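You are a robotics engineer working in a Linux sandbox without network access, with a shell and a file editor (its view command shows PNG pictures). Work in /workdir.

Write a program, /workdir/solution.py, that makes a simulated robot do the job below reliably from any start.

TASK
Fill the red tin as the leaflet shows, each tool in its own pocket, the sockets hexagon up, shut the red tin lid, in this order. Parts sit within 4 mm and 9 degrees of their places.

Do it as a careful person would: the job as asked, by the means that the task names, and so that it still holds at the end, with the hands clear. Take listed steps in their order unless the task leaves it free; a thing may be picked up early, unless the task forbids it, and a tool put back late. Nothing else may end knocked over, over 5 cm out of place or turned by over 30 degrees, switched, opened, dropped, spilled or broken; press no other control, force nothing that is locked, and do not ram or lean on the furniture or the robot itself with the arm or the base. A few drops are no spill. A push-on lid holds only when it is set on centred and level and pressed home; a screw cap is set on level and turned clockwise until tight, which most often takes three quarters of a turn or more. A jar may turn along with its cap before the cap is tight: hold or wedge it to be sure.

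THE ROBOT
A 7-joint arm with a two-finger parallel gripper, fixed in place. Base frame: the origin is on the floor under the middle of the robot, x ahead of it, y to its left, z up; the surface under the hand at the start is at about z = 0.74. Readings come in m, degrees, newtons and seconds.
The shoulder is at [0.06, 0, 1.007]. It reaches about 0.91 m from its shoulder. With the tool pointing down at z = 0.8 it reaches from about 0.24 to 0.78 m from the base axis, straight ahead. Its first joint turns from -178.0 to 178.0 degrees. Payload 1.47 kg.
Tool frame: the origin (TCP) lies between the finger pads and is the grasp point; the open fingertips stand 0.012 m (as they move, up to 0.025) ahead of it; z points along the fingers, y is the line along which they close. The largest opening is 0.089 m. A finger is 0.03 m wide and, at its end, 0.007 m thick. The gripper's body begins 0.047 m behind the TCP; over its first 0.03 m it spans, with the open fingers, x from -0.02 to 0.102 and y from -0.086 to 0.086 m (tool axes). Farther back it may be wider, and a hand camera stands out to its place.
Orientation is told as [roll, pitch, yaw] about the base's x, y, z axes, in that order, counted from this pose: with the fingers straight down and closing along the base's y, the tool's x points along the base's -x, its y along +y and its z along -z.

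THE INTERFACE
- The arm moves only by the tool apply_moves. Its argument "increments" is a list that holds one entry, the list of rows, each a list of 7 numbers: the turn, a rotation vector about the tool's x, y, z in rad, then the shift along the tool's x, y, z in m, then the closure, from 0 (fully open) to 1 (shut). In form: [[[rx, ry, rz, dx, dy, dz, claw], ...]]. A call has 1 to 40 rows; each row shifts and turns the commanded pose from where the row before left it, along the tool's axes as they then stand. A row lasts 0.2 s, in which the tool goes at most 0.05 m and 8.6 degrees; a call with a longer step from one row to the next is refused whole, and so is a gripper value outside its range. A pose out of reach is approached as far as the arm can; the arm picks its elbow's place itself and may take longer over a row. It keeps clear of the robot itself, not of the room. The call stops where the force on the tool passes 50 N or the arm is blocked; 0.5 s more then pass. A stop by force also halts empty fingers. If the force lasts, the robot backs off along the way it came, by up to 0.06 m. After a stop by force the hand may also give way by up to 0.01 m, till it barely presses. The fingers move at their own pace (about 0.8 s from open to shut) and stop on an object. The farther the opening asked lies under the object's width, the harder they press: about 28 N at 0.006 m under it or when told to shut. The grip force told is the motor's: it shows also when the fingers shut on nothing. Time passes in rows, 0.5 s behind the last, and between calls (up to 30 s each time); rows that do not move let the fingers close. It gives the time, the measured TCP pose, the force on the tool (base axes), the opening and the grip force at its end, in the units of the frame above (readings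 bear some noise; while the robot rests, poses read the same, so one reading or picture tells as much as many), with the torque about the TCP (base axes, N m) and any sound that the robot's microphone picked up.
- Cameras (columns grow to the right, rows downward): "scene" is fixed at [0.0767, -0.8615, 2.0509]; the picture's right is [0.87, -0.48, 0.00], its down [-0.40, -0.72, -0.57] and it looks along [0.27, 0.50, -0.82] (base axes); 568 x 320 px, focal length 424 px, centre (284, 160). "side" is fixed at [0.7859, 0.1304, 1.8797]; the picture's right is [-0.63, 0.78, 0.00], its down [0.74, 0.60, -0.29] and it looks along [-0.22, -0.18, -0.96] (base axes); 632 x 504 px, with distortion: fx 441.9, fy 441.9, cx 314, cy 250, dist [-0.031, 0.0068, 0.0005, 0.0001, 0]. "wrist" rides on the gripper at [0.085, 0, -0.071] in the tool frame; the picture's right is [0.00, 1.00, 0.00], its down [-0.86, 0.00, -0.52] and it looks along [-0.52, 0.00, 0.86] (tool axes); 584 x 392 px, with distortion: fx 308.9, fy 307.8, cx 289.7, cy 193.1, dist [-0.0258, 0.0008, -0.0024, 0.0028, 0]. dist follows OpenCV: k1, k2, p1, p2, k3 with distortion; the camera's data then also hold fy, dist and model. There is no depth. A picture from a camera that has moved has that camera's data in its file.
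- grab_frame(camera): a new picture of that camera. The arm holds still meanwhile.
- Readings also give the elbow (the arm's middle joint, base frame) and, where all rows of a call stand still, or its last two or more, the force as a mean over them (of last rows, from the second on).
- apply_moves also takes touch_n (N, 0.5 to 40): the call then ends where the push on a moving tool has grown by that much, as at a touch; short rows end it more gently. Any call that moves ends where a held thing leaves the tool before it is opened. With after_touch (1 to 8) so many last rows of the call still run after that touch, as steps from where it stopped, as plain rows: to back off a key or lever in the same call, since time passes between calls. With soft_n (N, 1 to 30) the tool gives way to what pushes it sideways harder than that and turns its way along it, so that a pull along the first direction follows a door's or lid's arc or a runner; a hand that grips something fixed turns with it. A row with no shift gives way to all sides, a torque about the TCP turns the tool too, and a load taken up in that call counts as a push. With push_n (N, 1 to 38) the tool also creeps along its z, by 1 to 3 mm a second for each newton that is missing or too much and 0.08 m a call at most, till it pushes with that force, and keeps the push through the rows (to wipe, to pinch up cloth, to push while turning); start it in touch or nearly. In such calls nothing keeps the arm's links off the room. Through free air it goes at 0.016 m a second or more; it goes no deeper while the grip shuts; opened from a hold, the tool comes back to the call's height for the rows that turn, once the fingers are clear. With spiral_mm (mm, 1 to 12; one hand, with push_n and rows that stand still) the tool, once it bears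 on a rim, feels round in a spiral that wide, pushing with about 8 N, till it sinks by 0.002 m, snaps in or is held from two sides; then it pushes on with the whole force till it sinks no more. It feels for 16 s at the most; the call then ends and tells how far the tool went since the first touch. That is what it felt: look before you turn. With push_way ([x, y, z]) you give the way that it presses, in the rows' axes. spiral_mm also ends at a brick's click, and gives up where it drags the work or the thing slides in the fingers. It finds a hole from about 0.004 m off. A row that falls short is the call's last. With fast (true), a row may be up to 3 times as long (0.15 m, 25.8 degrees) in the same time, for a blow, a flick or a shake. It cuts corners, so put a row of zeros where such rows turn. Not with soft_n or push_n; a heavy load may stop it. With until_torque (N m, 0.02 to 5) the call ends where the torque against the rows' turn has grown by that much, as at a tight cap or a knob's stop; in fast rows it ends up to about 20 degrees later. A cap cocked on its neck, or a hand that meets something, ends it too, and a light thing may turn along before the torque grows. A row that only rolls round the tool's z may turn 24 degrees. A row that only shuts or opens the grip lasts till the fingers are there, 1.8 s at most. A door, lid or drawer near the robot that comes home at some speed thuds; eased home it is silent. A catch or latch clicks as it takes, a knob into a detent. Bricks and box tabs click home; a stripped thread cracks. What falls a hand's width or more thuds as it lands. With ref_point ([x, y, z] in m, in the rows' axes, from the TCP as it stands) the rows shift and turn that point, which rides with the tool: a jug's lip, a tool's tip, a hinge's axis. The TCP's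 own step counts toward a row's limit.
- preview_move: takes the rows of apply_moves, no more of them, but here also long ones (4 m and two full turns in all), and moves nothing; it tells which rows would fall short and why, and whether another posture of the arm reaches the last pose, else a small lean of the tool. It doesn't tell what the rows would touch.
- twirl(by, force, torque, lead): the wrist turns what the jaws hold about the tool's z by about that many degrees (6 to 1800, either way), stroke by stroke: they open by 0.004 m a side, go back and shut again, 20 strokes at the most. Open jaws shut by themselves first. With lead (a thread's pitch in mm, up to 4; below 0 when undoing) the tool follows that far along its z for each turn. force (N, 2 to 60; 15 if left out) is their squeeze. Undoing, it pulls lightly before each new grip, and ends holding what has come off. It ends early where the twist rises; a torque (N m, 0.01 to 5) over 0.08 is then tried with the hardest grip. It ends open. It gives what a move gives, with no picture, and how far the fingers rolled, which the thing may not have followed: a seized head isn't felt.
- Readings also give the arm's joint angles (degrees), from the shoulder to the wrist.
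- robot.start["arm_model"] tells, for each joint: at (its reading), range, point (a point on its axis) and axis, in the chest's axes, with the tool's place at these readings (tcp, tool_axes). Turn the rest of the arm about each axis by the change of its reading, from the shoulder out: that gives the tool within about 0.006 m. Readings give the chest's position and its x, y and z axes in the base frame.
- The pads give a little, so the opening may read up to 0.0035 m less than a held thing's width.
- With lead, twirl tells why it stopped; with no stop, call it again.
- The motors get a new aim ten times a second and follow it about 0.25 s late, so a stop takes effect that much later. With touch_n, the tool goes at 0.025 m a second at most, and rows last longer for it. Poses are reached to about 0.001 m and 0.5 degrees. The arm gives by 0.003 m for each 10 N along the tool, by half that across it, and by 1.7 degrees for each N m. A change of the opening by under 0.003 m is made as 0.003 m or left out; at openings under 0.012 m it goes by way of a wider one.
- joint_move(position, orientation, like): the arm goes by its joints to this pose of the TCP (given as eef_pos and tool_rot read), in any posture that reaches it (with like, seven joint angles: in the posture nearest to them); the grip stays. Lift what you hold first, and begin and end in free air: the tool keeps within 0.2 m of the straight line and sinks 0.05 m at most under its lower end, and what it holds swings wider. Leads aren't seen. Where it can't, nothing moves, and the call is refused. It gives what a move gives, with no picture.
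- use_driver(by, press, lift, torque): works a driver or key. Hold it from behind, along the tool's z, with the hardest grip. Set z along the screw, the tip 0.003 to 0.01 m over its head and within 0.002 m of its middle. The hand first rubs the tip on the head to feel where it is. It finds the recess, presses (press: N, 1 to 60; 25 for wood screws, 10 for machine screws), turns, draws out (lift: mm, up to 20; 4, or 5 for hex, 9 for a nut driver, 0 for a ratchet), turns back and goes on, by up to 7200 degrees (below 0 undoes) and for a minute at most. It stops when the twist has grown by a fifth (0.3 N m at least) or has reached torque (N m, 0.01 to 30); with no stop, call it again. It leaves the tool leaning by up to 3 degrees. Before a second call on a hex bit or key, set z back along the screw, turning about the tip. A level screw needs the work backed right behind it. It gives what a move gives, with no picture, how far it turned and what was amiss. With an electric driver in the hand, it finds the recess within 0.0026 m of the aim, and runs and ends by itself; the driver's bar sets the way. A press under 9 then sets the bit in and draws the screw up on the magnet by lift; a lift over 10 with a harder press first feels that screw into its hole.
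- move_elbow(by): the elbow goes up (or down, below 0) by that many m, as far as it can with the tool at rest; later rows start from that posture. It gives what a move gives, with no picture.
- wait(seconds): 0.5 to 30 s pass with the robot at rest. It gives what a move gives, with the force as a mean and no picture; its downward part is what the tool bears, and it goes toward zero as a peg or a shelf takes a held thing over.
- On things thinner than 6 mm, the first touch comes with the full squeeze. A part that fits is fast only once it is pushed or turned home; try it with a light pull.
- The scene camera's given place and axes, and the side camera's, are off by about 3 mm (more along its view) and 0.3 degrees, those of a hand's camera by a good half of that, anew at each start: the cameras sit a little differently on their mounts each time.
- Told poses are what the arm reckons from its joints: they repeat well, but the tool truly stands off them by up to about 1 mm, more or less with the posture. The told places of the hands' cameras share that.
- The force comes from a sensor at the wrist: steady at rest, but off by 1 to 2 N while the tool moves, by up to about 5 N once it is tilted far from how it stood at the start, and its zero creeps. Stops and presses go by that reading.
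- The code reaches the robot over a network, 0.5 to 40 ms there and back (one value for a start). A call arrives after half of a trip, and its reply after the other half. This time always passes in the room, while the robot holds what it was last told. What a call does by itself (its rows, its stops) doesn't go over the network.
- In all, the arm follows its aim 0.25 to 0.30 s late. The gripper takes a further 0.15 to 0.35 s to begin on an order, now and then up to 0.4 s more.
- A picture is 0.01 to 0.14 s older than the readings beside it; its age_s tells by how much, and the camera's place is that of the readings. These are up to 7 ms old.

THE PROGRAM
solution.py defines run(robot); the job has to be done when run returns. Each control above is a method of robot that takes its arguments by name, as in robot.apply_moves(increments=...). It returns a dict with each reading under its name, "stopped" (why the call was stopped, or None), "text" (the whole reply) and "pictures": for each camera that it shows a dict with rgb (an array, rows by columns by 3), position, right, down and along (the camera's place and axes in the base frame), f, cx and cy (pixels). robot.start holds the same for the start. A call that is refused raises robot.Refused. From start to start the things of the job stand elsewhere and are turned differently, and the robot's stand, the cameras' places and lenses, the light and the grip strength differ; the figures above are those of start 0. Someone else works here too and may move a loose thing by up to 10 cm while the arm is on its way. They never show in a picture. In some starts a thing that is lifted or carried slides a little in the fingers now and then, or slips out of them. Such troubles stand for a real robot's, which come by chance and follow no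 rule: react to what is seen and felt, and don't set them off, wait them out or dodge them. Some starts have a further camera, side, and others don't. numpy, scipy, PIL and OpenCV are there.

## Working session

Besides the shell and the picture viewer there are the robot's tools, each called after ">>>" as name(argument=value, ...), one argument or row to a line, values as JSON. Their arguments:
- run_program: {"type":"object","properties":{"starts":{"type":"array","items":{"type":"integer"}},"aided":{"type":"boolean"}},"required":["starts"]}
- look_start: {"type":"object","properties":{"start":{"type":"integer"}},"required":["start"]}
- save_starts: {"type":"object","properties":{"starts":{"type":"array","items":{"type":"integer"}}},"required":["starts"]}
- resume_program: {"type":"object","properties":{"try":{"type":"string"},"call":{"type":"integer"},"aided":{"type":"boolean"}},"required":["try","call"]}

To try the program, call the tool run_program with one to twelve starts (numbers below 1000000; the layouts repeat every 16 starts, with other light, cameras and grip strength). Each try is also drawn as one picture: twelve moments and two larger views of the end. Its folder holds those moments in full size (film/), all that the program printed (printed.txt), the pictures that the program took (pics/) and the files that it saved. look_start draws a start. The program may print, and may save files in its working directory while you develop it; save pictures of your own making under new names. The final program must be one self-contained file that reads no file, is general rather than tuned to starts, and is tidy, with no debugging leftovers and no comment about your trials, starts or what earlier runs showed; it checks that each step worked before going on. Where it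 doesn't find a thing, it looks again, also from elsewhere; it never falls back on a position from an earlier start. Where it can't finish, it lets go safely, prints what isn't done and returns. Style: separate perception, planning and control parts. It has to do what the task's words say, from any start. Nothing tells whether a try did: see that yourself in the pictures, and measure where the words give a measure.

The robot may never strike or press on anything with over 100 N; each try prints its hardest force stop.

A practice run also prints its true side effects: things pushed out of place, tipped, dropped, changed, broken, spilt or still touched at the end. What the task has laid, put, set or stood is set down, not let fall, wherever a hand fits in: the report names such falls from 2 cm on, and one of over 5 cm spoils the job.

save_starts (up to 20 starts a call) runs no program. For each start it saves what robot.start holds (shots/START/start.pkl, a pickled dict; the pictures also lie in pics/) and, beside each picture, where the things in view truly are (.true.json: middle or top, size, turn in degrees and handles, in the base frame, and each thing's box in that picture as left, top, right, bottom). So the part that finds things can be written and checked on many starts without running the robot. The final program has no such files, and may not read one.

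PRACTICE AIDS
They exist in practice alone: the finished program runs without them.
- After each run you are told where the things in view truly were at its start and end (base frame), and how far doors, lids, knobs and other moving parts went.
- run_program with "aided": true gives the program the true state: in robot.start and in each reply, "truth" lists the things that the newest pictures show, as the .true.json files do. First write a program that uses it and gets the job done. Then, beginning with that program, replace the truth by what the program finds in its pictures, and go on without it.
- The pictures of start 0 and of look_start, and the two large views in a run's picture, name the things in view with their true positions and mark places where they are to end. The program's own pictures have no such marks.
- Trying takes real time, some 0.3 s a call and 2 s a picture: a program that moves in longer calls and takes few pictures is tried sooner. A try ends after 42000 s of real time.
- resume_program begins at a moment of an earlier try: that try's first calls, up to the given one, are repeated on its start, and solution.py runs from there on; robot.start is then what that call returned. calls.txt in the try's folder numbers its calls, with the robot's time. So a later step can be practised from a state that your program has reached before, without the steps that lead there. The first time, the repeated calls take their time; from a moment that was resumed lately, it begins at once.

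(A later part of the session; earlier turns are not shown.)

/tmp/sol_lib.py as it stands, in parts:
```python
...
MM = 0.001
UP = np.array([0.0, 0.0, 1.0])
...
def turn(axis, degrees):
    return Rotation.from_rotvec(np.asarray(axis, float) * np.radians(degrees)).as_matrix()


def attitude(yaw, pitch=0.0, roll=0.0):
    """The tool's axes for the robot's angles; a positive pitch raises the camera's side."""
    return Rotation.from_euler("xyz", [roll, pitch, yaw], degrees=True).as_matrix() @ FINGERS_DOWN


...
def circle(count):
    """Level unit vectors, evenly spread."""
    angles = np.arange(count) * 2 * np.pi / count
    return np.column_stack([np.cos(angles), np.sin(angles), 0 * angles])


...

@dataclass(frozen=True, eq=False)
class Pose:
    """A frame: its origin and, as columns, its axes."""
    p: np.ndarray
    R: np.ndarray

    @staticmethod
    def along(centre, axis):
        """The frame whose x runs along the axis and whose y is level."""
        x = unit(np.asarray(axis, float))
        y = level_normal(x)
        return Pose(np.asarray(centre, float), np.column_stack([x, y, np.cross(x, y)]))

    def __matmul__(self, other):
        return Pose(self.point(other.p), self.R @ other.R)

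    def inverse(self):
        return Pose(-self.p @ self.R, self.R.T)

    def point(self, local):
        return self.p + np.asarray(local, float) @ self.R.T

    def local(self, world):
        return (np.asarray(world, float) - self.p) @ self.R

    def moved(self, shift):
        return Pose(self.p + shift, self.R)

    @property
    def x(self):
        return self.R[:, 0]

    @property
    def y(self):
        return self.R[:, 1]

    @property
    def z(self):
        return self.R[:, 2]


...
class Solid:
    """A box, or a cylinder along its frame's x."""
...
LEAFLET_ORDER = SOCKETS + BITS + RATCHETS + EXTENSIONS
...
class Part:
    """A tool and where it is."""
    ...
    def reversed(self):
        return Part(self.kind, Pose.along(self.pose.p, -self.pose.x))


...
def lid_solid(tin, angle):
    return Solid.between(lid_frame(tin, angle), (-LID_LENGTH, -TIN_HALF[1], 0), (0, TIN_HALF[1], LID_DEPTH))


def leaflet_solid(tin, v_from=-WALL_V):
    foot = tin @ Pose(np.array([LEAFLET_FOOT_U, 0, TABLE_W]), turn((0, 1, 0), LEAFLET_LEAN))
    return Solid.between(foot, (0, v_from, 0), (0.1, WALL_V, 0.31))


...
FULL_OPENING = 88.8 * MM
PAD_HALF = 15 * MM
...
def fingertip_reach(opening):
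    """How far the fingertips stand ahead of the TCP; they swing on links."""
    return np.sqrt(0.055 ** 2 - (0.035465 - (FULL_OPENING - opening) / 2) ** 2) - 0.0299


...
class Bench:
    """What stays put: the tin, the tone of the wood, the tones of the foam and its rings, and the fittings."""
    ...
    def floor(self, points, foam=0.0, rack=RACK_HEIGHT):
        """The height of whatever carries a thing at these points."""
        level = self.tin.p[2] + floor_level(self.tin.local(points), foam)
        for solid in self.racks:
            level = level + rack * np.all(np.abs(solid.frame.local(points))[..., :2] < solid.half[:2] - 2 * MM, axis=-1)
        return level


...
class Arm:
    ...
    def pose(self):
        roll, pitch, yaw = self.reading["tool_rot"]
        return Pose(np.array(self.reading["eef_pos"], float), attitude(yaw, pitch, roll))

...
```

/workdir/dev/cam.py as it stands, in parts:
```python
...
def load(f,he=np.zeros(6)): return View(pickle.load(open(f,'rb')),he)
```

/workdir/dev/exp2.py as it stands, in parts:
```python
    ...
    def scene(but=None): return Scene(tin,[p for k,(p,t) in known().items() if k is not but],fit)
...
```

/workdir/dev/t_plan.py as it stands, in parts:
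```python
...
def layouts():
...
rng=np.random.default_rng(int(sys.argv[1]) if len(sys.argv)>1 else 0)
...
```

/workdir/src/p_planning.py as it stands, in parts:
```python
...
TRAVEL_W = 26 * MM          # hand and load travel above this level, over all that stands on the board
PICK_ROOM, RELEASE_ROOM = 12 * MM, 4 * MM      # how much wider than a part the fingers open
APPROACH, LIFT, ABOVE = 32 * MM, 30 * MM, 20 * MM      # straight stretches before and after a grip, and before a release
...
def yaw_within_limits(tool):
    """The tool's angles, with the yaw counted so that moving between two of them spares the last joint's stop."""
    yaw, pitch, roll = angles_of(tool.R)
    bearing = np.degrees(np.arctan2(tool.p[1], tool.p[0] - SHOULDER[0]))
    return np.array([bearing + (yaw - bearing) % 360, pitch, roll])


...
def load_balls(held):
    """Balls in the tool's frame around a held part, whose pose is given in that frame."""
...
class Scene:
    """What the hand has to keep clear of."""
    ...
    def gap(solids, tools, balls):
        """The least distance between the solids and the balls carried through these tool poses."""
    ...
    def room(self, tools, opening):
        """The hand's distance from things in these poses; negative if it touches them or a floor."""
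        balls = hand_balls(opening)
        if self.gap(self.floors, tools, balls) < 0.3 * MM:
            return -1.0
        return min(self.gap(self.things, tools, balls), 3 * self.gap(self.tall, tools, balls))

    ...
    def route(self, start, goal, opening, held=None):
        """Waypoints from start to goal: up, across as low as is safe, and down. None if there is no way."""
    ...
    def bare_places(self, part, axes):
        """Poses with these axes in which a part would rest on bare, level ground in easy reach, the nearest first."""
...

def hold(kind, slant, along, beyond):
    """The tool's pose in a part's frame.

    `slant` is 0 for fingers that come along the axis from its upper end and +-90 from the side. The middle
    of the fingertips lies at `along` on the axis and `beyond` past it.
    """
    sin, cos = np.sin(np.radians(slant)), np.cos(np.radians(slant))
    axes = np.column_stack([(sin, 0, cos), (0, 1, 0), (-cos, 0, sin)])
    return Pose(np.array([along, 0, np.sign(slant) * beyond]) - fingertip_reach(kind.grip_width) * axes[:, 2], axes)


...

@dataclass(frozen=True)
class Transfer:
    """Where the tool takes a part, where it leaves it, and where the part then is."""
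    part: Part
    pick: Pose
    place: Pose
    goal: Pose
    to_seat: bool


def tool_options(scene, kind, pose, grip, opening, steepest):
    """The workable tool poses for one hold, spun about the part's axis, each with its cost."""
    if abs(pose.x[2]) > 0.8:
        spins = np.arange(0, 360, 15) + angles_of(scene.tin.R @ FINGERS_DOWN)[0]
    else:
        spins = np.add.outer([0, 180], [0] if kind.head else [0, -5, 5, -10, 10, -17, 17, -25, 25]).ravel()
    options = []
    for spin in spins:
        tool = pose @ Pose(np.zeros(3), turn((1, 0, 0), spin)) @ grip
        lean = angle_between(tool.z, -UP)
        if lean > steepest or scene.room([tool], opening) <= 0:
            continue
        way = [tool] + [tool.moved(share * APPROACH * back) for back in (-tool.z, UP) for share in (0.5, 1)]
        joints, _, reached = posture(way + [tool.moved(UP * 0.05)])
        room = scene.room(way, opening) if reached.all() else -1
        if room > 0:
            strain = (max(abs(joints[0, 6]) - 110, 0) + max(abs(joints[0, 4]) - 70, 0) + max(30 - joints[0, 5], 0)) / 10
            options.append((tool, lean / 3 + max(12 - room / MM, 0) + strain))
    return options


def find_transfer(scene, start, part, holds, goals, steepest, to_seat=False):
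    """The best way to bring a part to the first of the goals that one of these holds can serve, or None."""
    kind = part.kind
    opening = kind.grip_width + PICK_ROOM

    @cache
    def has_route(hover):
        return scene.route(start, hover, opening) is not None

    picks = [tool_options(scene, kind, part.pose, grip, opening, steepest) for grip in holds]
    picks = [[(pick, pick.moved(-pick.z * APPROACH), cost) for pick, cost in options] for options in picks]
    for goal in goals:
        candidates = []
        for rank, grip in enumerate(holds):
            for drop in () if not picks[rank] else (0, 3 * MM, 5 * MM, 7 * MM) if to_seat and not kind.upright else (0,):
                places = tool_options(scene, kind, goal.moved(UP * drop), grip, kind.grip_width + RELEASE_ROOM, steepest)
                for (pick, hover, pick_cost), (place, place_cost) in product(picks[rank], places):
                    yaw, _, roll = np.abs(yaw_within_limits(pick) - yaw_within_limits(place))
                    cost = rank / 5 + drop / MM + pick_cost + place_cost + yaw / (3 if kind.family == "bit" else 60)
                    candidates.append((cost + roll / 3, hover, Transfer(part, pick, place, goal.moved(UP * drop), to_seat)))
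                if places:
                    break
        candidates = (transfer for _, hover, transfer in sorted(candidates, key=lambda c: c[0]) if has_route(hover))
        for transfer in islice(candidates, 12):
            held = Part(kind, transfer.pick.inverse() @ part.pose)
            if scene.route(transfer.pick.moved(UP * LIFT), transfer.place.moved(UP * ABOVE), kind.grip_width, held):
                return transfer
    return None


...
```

View /workdir/view/m.png

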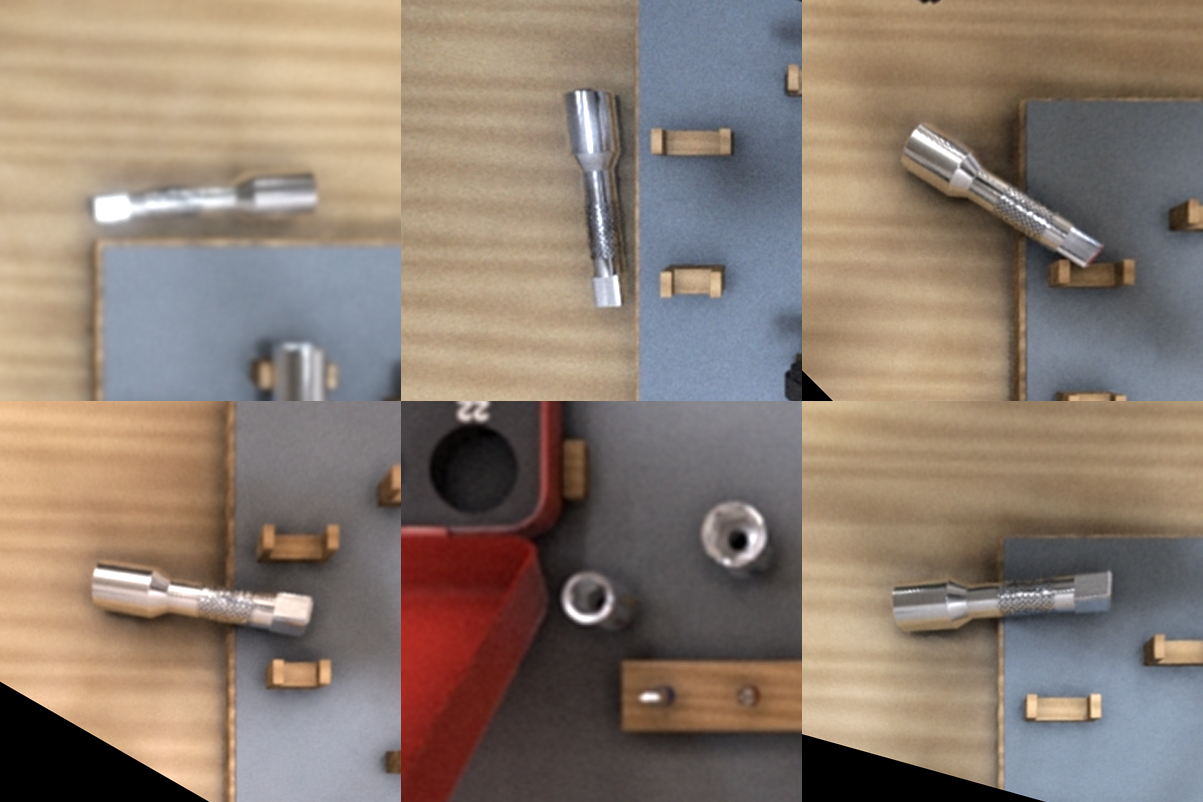

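```bash
cd /workdir && python3 - <<'E'
s=open('src/p_planning.py').read()
a,b=s.index("def hold(kind"),s.index("@dataclass(frozen=True)\nclass Transfer:")
s=s[:a]+'''@dataclass(frozen=True, eq=False)
class Hold:
    """The tool's pose in a part's frame, and the opening with which it holds the part."""
    tool: Pose
    width: float

    @staticmethod
    def askew(width, slant, along, beyond):
        """`slant` is 0 for fingers that come along the axis from its upper end, and +-90 from the side.

        The middle of the fingertips lies at `along` on the axis and `beyond` past it.
        """
        sin, cos = np.sin(np.radians(slant)), np.cos(np.radians(slant))
        axes = np.column_stack([(sin, 0, cos), (0, 1, 0), (-cos, 0, sin)])
        return Hold(Pose(np.array([along, 0, np.sign(slant) * beyond]) - fingertip_reach(width) * axes[:, 2], axes), width)


def corner_drop(slant):
    """How far a pad's corner leads its middle when the pad is that much askew."""
    return PAD_HALF * abs(np.sin(np.radians(slant)))


def end_holds(kind, buried, slants=(0, 6, 12, 18), beyonds=(0,)):
    """From above on a standing part, the pads' corners keeping clear of that much of its foot."""
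    return [Hold.askew(kind.grip_width, side * slant, buried - kind.half_length + above + corner_drop(slant), beyond)
            for beyond in beyonds for slant in slants for side in ((-1, 1) if slant else (1,)) for above in (3 * MM, 5 * MM)]


def side_holds(kind, places):
    """From above on a lying part, at these places along it and at several depths."""
    depths = (kind.radius - 1.5 * MM,) if kind.upright else (5 * MM, 3.5 * MM, 2.4 * MM)
    holds = []
    for along, depth, lean, side in product(places, depths, (0, -6, 6, -12, 12, -22, 22), (-1, 1)):
        width = 2 * max(radius for start, end, radius in kind.body if start < along + PAD_HALF and end > along - PAD_HALF)
        if depth - corner_drop(lean) > (0 if kind.upright else 1.5 * MM):
            holds.append(Hold.askew(width, side * (90 + lean), along, depth - corner_drop(lean)))
    return holds


def lengthwise_holds(kind):
    """From above on a short lying part, with a finger at each of its ends."""
    width, axes = 2 * kind.half_length, attitude(90)
    return [Hold(Pose(np.array([0, aside, fingertip_reach(width) - depth]), axes @ turn(UP, yaw)), width)
            for aside in (0, -6 * MM, 6 * MM, -10 * MM, 10 * MM) for yaw in (0, 180)
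            for depth in (kind.radius - 1.5 * MM, 3.5 * MM) if width + PICK_ROOM < FULL_OPENING]


def corner_holds(kind):
    """Askew, so that the pads clear the floor both when the part lies and when it stands."""
    slants = (-30, 30, -60, 60, -38, 38, -52, 52) if kind.family == "socket" else (-30, 30)
    return [Hold.askew(kind.grip_width, slant, 2 * MM - kind.half_length + corner_drop(slant),
                       kind.radius - 1.2 * MM - corner_drop(90 - slant)) for slant in slants]


'''+s[b:]
s=s.replace('''    part: Part
    pick: Pose
''','''    part: Part
    width: float
    pick: Pose
''')
s=s.replace("def tool_options(scene, kind, pose, grip, opening, steepest):","def tool_options(scene, kind, pose, hold, room_wanted, steepest):")
s=s.replace("turn((1, 0, 0), spin)) @ grip\n","turn((1, 0, 0), spin)) @ hold.tool\n").replace("scene.room([tool], opening) <= 0","scene.room([tool], hold.width) <= 0").replace("scene.room(way, opening) if","scene.room(way, hold.width + room_wanted) if")
a,b=s.index("def find_transfer("),len(s)
s=s[:a]+'''def find_transfer(scene, start, part, holds, goals, steepest):
    """The best way to bring a part to the first goal that one of the holds can serve; with no goals, to its seat.

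    A long tool may be left a few millimetres above its seat where the foam has no room for the fingers.
    """
    kind, to_seat = part.kind, goals is None
    drops = (0, 3 * MM, 5 * MM, 7 * MM) if to_seat and not kind.upright else (0,)
    picks = {hold: tool_options(scene, kind, part.pose, hold, PICK_ROOM, steepest) for hold in holds}
    picks = {hold: options for hold, options in picks.items() if options}

    @cache
    def approachable(pick, width):
        return scene.route(start, pick.moved(-pick.z * APPROACH), width + PICK_ROOM) is not None

    def candidates(hold, goal):
        for drop in drops:
            places = tool_options(scene, kind, goal.moved(UP * drop), hold, RELEASE_ROOM, steepest)
            for (pick, pick_cost), (place, place_cost) in product(picks[hold], places):
                yaw, _, roll = np.abs(yaw_within_limits(pick) - yaw_within_limits(place))
                cost = holds.index(hold) / 5 + drop / MM + pick_cost + place_cost + roll / 3
                yield (cost + yaw / (3 if kind.family == "bit" else 60),
                       Transfer(part, hold.width, pick, place, goal.moved(UP * drop), to_seat))
            if places:
                return

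    for goal in [scene.tin @ kind.seat] if to_seat else goals:
        ranked = sorted((candidate for hold in picks for candidate in candidates(hold, goal)), key=lambda pair: pair[0])
        for transfer in islice((transfer for _, transfer in ranked if approachable(transfer.pick, transfer.width)), 12):
            held = Part(kind, transfer.pick.inverse() @ part.pose)
            if scene.route(transfer.pick.moved(UP * LIFT), transfer.place.moved(UP * ABOVE), transfer.width, held):
                return transfer
    return None


def plan_step(scene, start, part):
    """The next transfer for a part: into its seat if that can be done, else to a bare place where it is better off."""
    kind = part.kind
    standing = list(scene.bare_places(part, [UP]))
    lying = list(scene.bare_places(part, [scene.tin.y, -scene.tin.y]))
    loose = end_holds(kind, kind.sink if kind.family == "bit" else 7 * MM, (0, 10, 20, 30, 40), (0, -7 * MM))
    if not kind.upright:
        anywhere = [along for along in kind.grip_at + np.array([0, -10, 10, -20, 20, 30, 40]) * MM
                    if along < (kind.head[0] - kind.head[1] - PAD_HALF if kind.head else kind.half_length)]
        ways = [(part, side_holds(kind, [kind.grip_at]), None, 35), (part, side_holds(kind, anywhere), lying, 45),
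                (part, lengthwise_holds(kind), lying, 45)]
    elif not part.fallen:
        ways = [(part, end_holds(kind, kind.sink), None, 40), (part, loose, standing, 45)]
    elif not part.standing:
        ways = [(part, corner_holds(kind), standing, 65), (part, side_holds(kind, [0, -8 * MM, 8 * MM]), lying, 45),
                (part, lengthwise_holds(kind), lying, 45)]
    else:
        ways = [(part.reversed(), corner_holds(kind), lying, 65), (part.reversed(), loose, standing, 45)]
    return next(filter(None, (find_transfer(scene, start, *way) for way in ways)), None)


'''
open('src/p_planning.py','w').write(s)
E
cat >> dev/t_plan.py <<'E'
E
python3 dev/t_plan.py | grep -v '^$' | grep -v "^.. 1. .. s" &
cat > dev/t_plan2.py <<'E'
from lib import *
import collections
home=Pose(np.array([0.52,0,1.0]),attitude(180,20)); rng=np.random.default_rng(int(sys.argv[1])); L=pickle.load(open('/tmp/layouts.pkl','rb'))
cnt=collections.Counter()
for it in range(int(sys.argv[2])):
    name,p,R,fit,P=L[rng.integers(len(L))]; tin=Pose(p,R); fit=[Solid(Pose(a,b),c) for a,b,c in fit]
    parts={k:Part(k,Pose.along(*P[k.name])) for k in LEAFLET_ORDER if k.name in P}; ks=list(parts); i=rng.integers(len(ks)); k=ks[i]
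    for j in ks[:i]: parts[j]=Part(j,tin@j.seat)
    others=[q for j,q in parts.items() if j is not k]; sc=Scene(tin,others,fit); b=Bench(tin,None,None,fit)
    for _ in range(200):
        mode=rng.choice(['stand','lie','lie','down'] if k.family=='socket' else ['lie']); a=rng.uniform(0,6.3); ax=np.array([np.cos(a),np.sin(a),0])
        c=parts[k].pose.p+rng.uniform(0,.1)*ax@turn(UP,rng.uniform(0,360)); c[2]=b.floor(c)+(k.radius if mode=='lie' else .015)
        q=Part(k,Pose.along(c,ax if mode=='lie' else UP if mode=='stand' else -UP)); B=load_balls(Part(k,q.pose)); B[:,3]-=.0005
        ends=q.pose.point([(-k.half_length,0,0),(k.half_length,0,0)])
        if np.ptp(b.floor(np.r_[ends,c[None]+k.radius*circle(6)]))==0 and Scene.gap(sc.things+[lid_solid(tin,130),leaflet_solid(tin)],[Pose(np.zeros(3),np.eye(3))],B)>0: break
    else: continue
    at=tin.local(c)*1e3; steps=[]
    for n in range(5):
        t=plan_step(sc,home,q)
        if t is None: steps.append('FAIL'); break
        steps.append('S' if t.to_seat else 'T')
        if t.to_seat: break
        q=Part(k,t.goal); q=q.reversed() if t.part.pose.x@(q0:=ax if mode=='lie' else UP)<-2 else q
    cnt[k.family,mode,''.join(steps)]+=1
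    if steps[-1]!='S': print(name,k.name,mode,at.round(),ax,steps,flush=True)
for k in sorted(cnt): print(*k,cnt[k],end=' | ')
E
python3 dev/t_plan2.py 1 120; wait
```

```text
45 blue bit lie [156. 169. -14.] [-0.52 -0.85  0.  ] ['FAIL']
41 red bit lie [164. 132. -14.] [-0.91  0.41  0.  ] ['FAIL']
50 white bit lie [163. 376. -26.] [ 0.27 -0.96  0.  ] ['FAIL']
49 red bit lie [135. 118. -14.] [0.59 0.81 0.  ] ['FAIL']
41 yellow bit lie [132. 408. -26.] [ 0.65 -0.76  0.  ] ['T', 'T', 'T', 'T', 'T']
41 white bit lie [ 67. 329. -14.] [0.82 0.58 0.  ] ['T', 'T', 'T', 'T', 'T']
49 yellow bit lie [168. 368. -26.] [ 0.98 -0.19  0.  ] ['FAIL']
44 red bit lie [ 94. 264. -14.] [ 0.95 -0.31  0.  ] ['T', 'T', 'T', 'T', 'T']
41 white bit lie [105. 395. -26.] [ 0.95 -0.31  0.  ] ['T', 'T', 'T', 'T', 'T']
51 11 mm socket down [143.  94.  -2.] [-0.99  0.16  0.  ] ['FAIL']
44 yellow bit lie [121. 388. -26.] [-0.2  -0.98  0.  ] ['T', 'T', 'T', 'T', 'T']
47 blue bit lie [204. 183. -14.] [-0.21 -0.98  0.  ] ['FAIL']
47 red bit lie [ 89. 295. -14.] [ 0.89 -0.46  0.  ] ['T', 'T', 'T', 'T', 'T']
50 yellow bit lie [164. 300. -14.] [ 0.63 -0.78  0.  ] ['FAIL']
48 red bit lie [177. 135. -14.] [ 0.32 -0.95  0.  ] ['FAIL']
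41 12 mm socket lie [ 14. 410. -20.] [0.77 0.64 0.  ] ['T', 'T', 'T', 'T', 'T']
48 white bit lie [112. 292. -14.] [ 0.35 -0.94  0.  ] ['FAIL']
44 22 mm socket lie [116. 389. -14.] [0.64 0.76 0.  ] ['T', 'T', 'T', 'T', 'T']
47 blue bit lie [187. 135. -14.] [ 0.07 -1.    0.  ] ['FAIL']
50 blue bit lie [197. 159. -14.] [0.3  0.95 0.  ] ['FAIL']
42 yellow bit lie [114. 344. -14.] [ 0.13 -0.99  0.  ] ['FAIL']
bit lie FAIL 12 | bit lie TS 5 | bit lie TTS 14 | bit lie TTTTT 6 | extension lie S 10 | extension lie TS 3 | ratchet lie S 7 | ratchet lie TS 1 | socket down FAIL 1 | socket down TS 3 | socket down TTS 11 | socket lie TS 13 | socket lie TTS 13 | socket lie TTTS 1 | socket lie TTTTT 2 | socket stand S 18 |    short extension [-112. -323.  -23.] T[-176    0    0]>[180   0   0] 0s S[90  0  0]>[90  0  0] 0s
   short extension [  -8. -406.  -22.] T[159   8   5]>[91 12  5] 1s S[90  0  0]>[90  0  0] 1s
   short extension [ -13. -373.  -22.] T[-85   0  -4]>[180   0   0] 0s S[90  0  0]>[90  0  0] 1s
   short extension [ -59. -367.  -14.] T[-128    4   10]>[89 -6 10] 1s S[90  0  0]>[90  0  0] 1s
   short extension [ -14. -371.  -14.] T[-105   -1   10]>[ 88 -12  10] 1s S[90  0  0]>[90  0  0] 1s
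```

```bash
cd /workdir && python3 - <<'E'
s=open('src/p_planning.py').read()
s=s.replace('''def lengthwise_holds(kind):''','''def leaning_holds(kind):
    """On a lying socket or bit from either end, the pads' lower corners reaching down to the floor."""
    return [Hold.askew(kind.grip_width, side * (90 - end * lean), kind.body[0, :2].mean() + end * (6 * MM - corner_drop(90 - lean)),
                       kind.radius - 1.2 * MM - corner_drop(lean)) for lean in (14, 28, 42) for end in (1, -1) for side in (-1, 1)]


def lengthwise_holds(kind):''')
s=s.replace('''    width: float
    pick: Pose
''','''    width: float
    opening: float
    pick: Pose
''')
s=s.replace("def find_transfer(scene, start, part, holds, goals, steepest):","def find_transfer(scene, start, room, part, holds, goals, steepest):")
s=s.replace("hold, PICK_ROOM, steepest)","hold, room, steepest)").replace("width + PICK_ROOM) is not None","width + room) is not None").replace("Transfer(part, hold.width, pick,","Transfer(part, hold.width, hold.width + room, pick,")
s=s.replace("    for goal in [scene.tin @ kind.seat] if to_seat else goals:\n","    for goal in () if not picks else [scene.tin @ kind.seat] if to_seat else goals:\n")
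a=s.index("def plan_step(")
s=s[:a]+'''def plan_step(scene, start, part):
    """The next transfer for a part: into its seat if that can be done, else to a bare place where it is better off."""
    kind = part.kind
    standing = list(scene.bare_places(part, [UP]))
    lying = list(scene.bare_places(part, [scene.tin.y, -scene.tin.y]))
    loose = end_holds(kind, kind.sink if kind.family == "bit" else 7 * MM, (0, 10, 20, 30, 40), (0, -7 * MM))

    def can_be_stood(pose):
        return any(tool_options(scene, kind, pose, hold, PICK_ROOM, 65) for hold in corner_holds(kind))

    if not kind.upright:
        anywhere = [along for along in kind.grip_at + np.array([0, -10, 10, -20, 20, 30, 40]) * MM
                    if along < (kind.head[0] - kind.head[1] - PAD_HALF if kind.head else kind.half_length)]
        ways = [(part, side_holds(kind, [kind.grip_at]), None, 35), (part, side_holds(kind, anywhere), lying, 45),
                (part, lengthwise_holds(kind), lying, 45)]
    elif not part.fallen:
        ways = [(part, end_holds(kind, kind.sink), None, 40), (part, loose, standing, 45)]
    elif not part.standing:
        lying = list(filter(can_be_stood, lying))
        ways = [(part, corner_holds(kind), standing, 65), (part, side_holds(kind, [0, -8 * MM, 8 * MM]), lying, 45),
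                (part, leaning_holds(kind), lying, 50), (part, lengthwise_holds(kind), lying, 45)]
    else:
        lying = [pose for pose in lying if can_be_stood(Pose.along(pose.p, -pose.x))]
        ways = [(part.reversed(), corner_holds(kind), lying, 65), (part.reversed(), loose, standing, 45)]
    return next(filter(None, (find_transfer(scene, start, room, *way) for room in (PICK_ROOM, TIGHT_ROOM) for way in ways)), None)


'''
s=s.replace("PICK_ROOM, RELEASE_ROOM = 12 * MM, 4 * MM      # how","PICK_ROOM, TIGHT_ROOM, RELEASE_ROOM = 12 * MM, 6 * MM, 4 * MM      # how")
open('src/p_planning.py','w').write(s)
s=open('dev/t_plan2.py').read()
s=s.replace("q=Part(k,t.goal); q=q.reversed() if t.part.pose.x@(q0:=ax if mode=='lie' else UP)<-2 else q","q=Part(k,t.goal) if t.part.pose.x@q.pose.x>0 else Part(k,t.goal).reversed()")
open('dev/t_plan2.py','w').write(s)
E
python3 dev/t_plan2.py 1 120 & python3 dev/t_plan2.py 2 120 > /tmp/b.txt; wait; echo; cat /tmp/b.txt
```

```text
45 blue bit lie [156. 169. -14.] [-0.52 -0.85  0.  ] ['FAIL']
41 red bit lie [164. 132. -14.] [-0.91  0.41  0.  ] ['FAIL']
50 white bit lie [163. 376. -26.] [ 0.27 -0.96  0.  ] ['FAIL']
49 red bit lie [135. 118. -14.] [0.59 0.81 0.  ] ['FAIL']
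49 yellow bit lie [168. 368. -26.] [ 0.98 -0.19  0.  ] ['FAIL']
51 11 mm socket down [143.  94.  -2.] [-0.99  0.16  0.  ] ['FAIL']
47 blue bit lie [204. 183. -14.] [-0.21 -0.98  0.  ] ['FAIL']
50 yellow bit lie [164. 300. -14.] [ 0.63 -0.78  0.  ] ['FAIL']
48 red bit lie [177. 135. -14.] [ 0.32 -0.95  0.  ] ['FAIL']
48 white bit lie [112. 292. -14.] [ 0.35 -0.94  0.  ] ['FAIL']
47 blue bit lie [187. 135. -14.] [ 0.07 -1.    0.  ] ['FAIL']
50 blue bit lie [197. 159. -14.] [0.3  0.95 0.  ] ['FAIL']
42 yellow bit lie [114. 344. -14.] [ 0.13 -0.99  0.  ] ['FAIL']
bit lie FAIL 12 | bit lie TS 5 | bit lie TTS 20 | extension lie S 10 | extension lie TS 3 | ratchet lie S 7 | ratchet lie TS 1 | socket down FAIL 1 | socket down TTS 9 | socket down TTTS 4 | socket down TTTTS 1 | socket lie TS 13 | socket lie TTS 15 | socket lie TTTS 1 | socket stand S 18 | 
51 yellow bit lie [204. 286. -14.] [1.   0.06 0.  ] ['FAIL']
47 blue bit lie [186. 118. -14.] [-0.35  0.94  0.  ] ['FAIL']
42 blue bit lie [126. 161. -14.] [-0.88  0.48  0.  ] ['FAIL']
43 red bit lie [162. 235. -14.] [-0.25  0.97  0.  ] ['FAIL']
41 15 mm socket down [132. 146.  -2.] [-0.99  0.1   0.  ] ['FAIL']
43 red bit lie [111. 189. -14.] [ 0.1  -0.99  0.  ] ['FAIL']
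50 orange bit lie [183. 213. -14.] [-0.22 -0.98  0.  ] ['FAIL']
40 12 mm socket lie [201. 154.  -8.] [-0.95  0.31  0.  ] ['FAIL']
51 red bit lie [108. 130. -14.] [0.07 1.   0.  ] ['FAIL']
42 13 mm socket lie [-18. 157.  -8.] [-0.96  0.26  0.  ] ['FAIL']
51 red bit lie [191. 140. -14.] [-0.69  0.73  0.  ] ['FAIL']
bit lie FAIL 8 | bit lie TS 6 | bit lie TTS 30 | extension lie S 10 | extension lie TS 3 | ratchet lie S 4 | ratchet lie TS 1 | socket down FAIL 1 | socket down TTS 14 | socket down TTTS 2 | socket lie FAIL 2 | socket lie TS 10 | socket lie TTS 10 | socket stand S 19 | 
```

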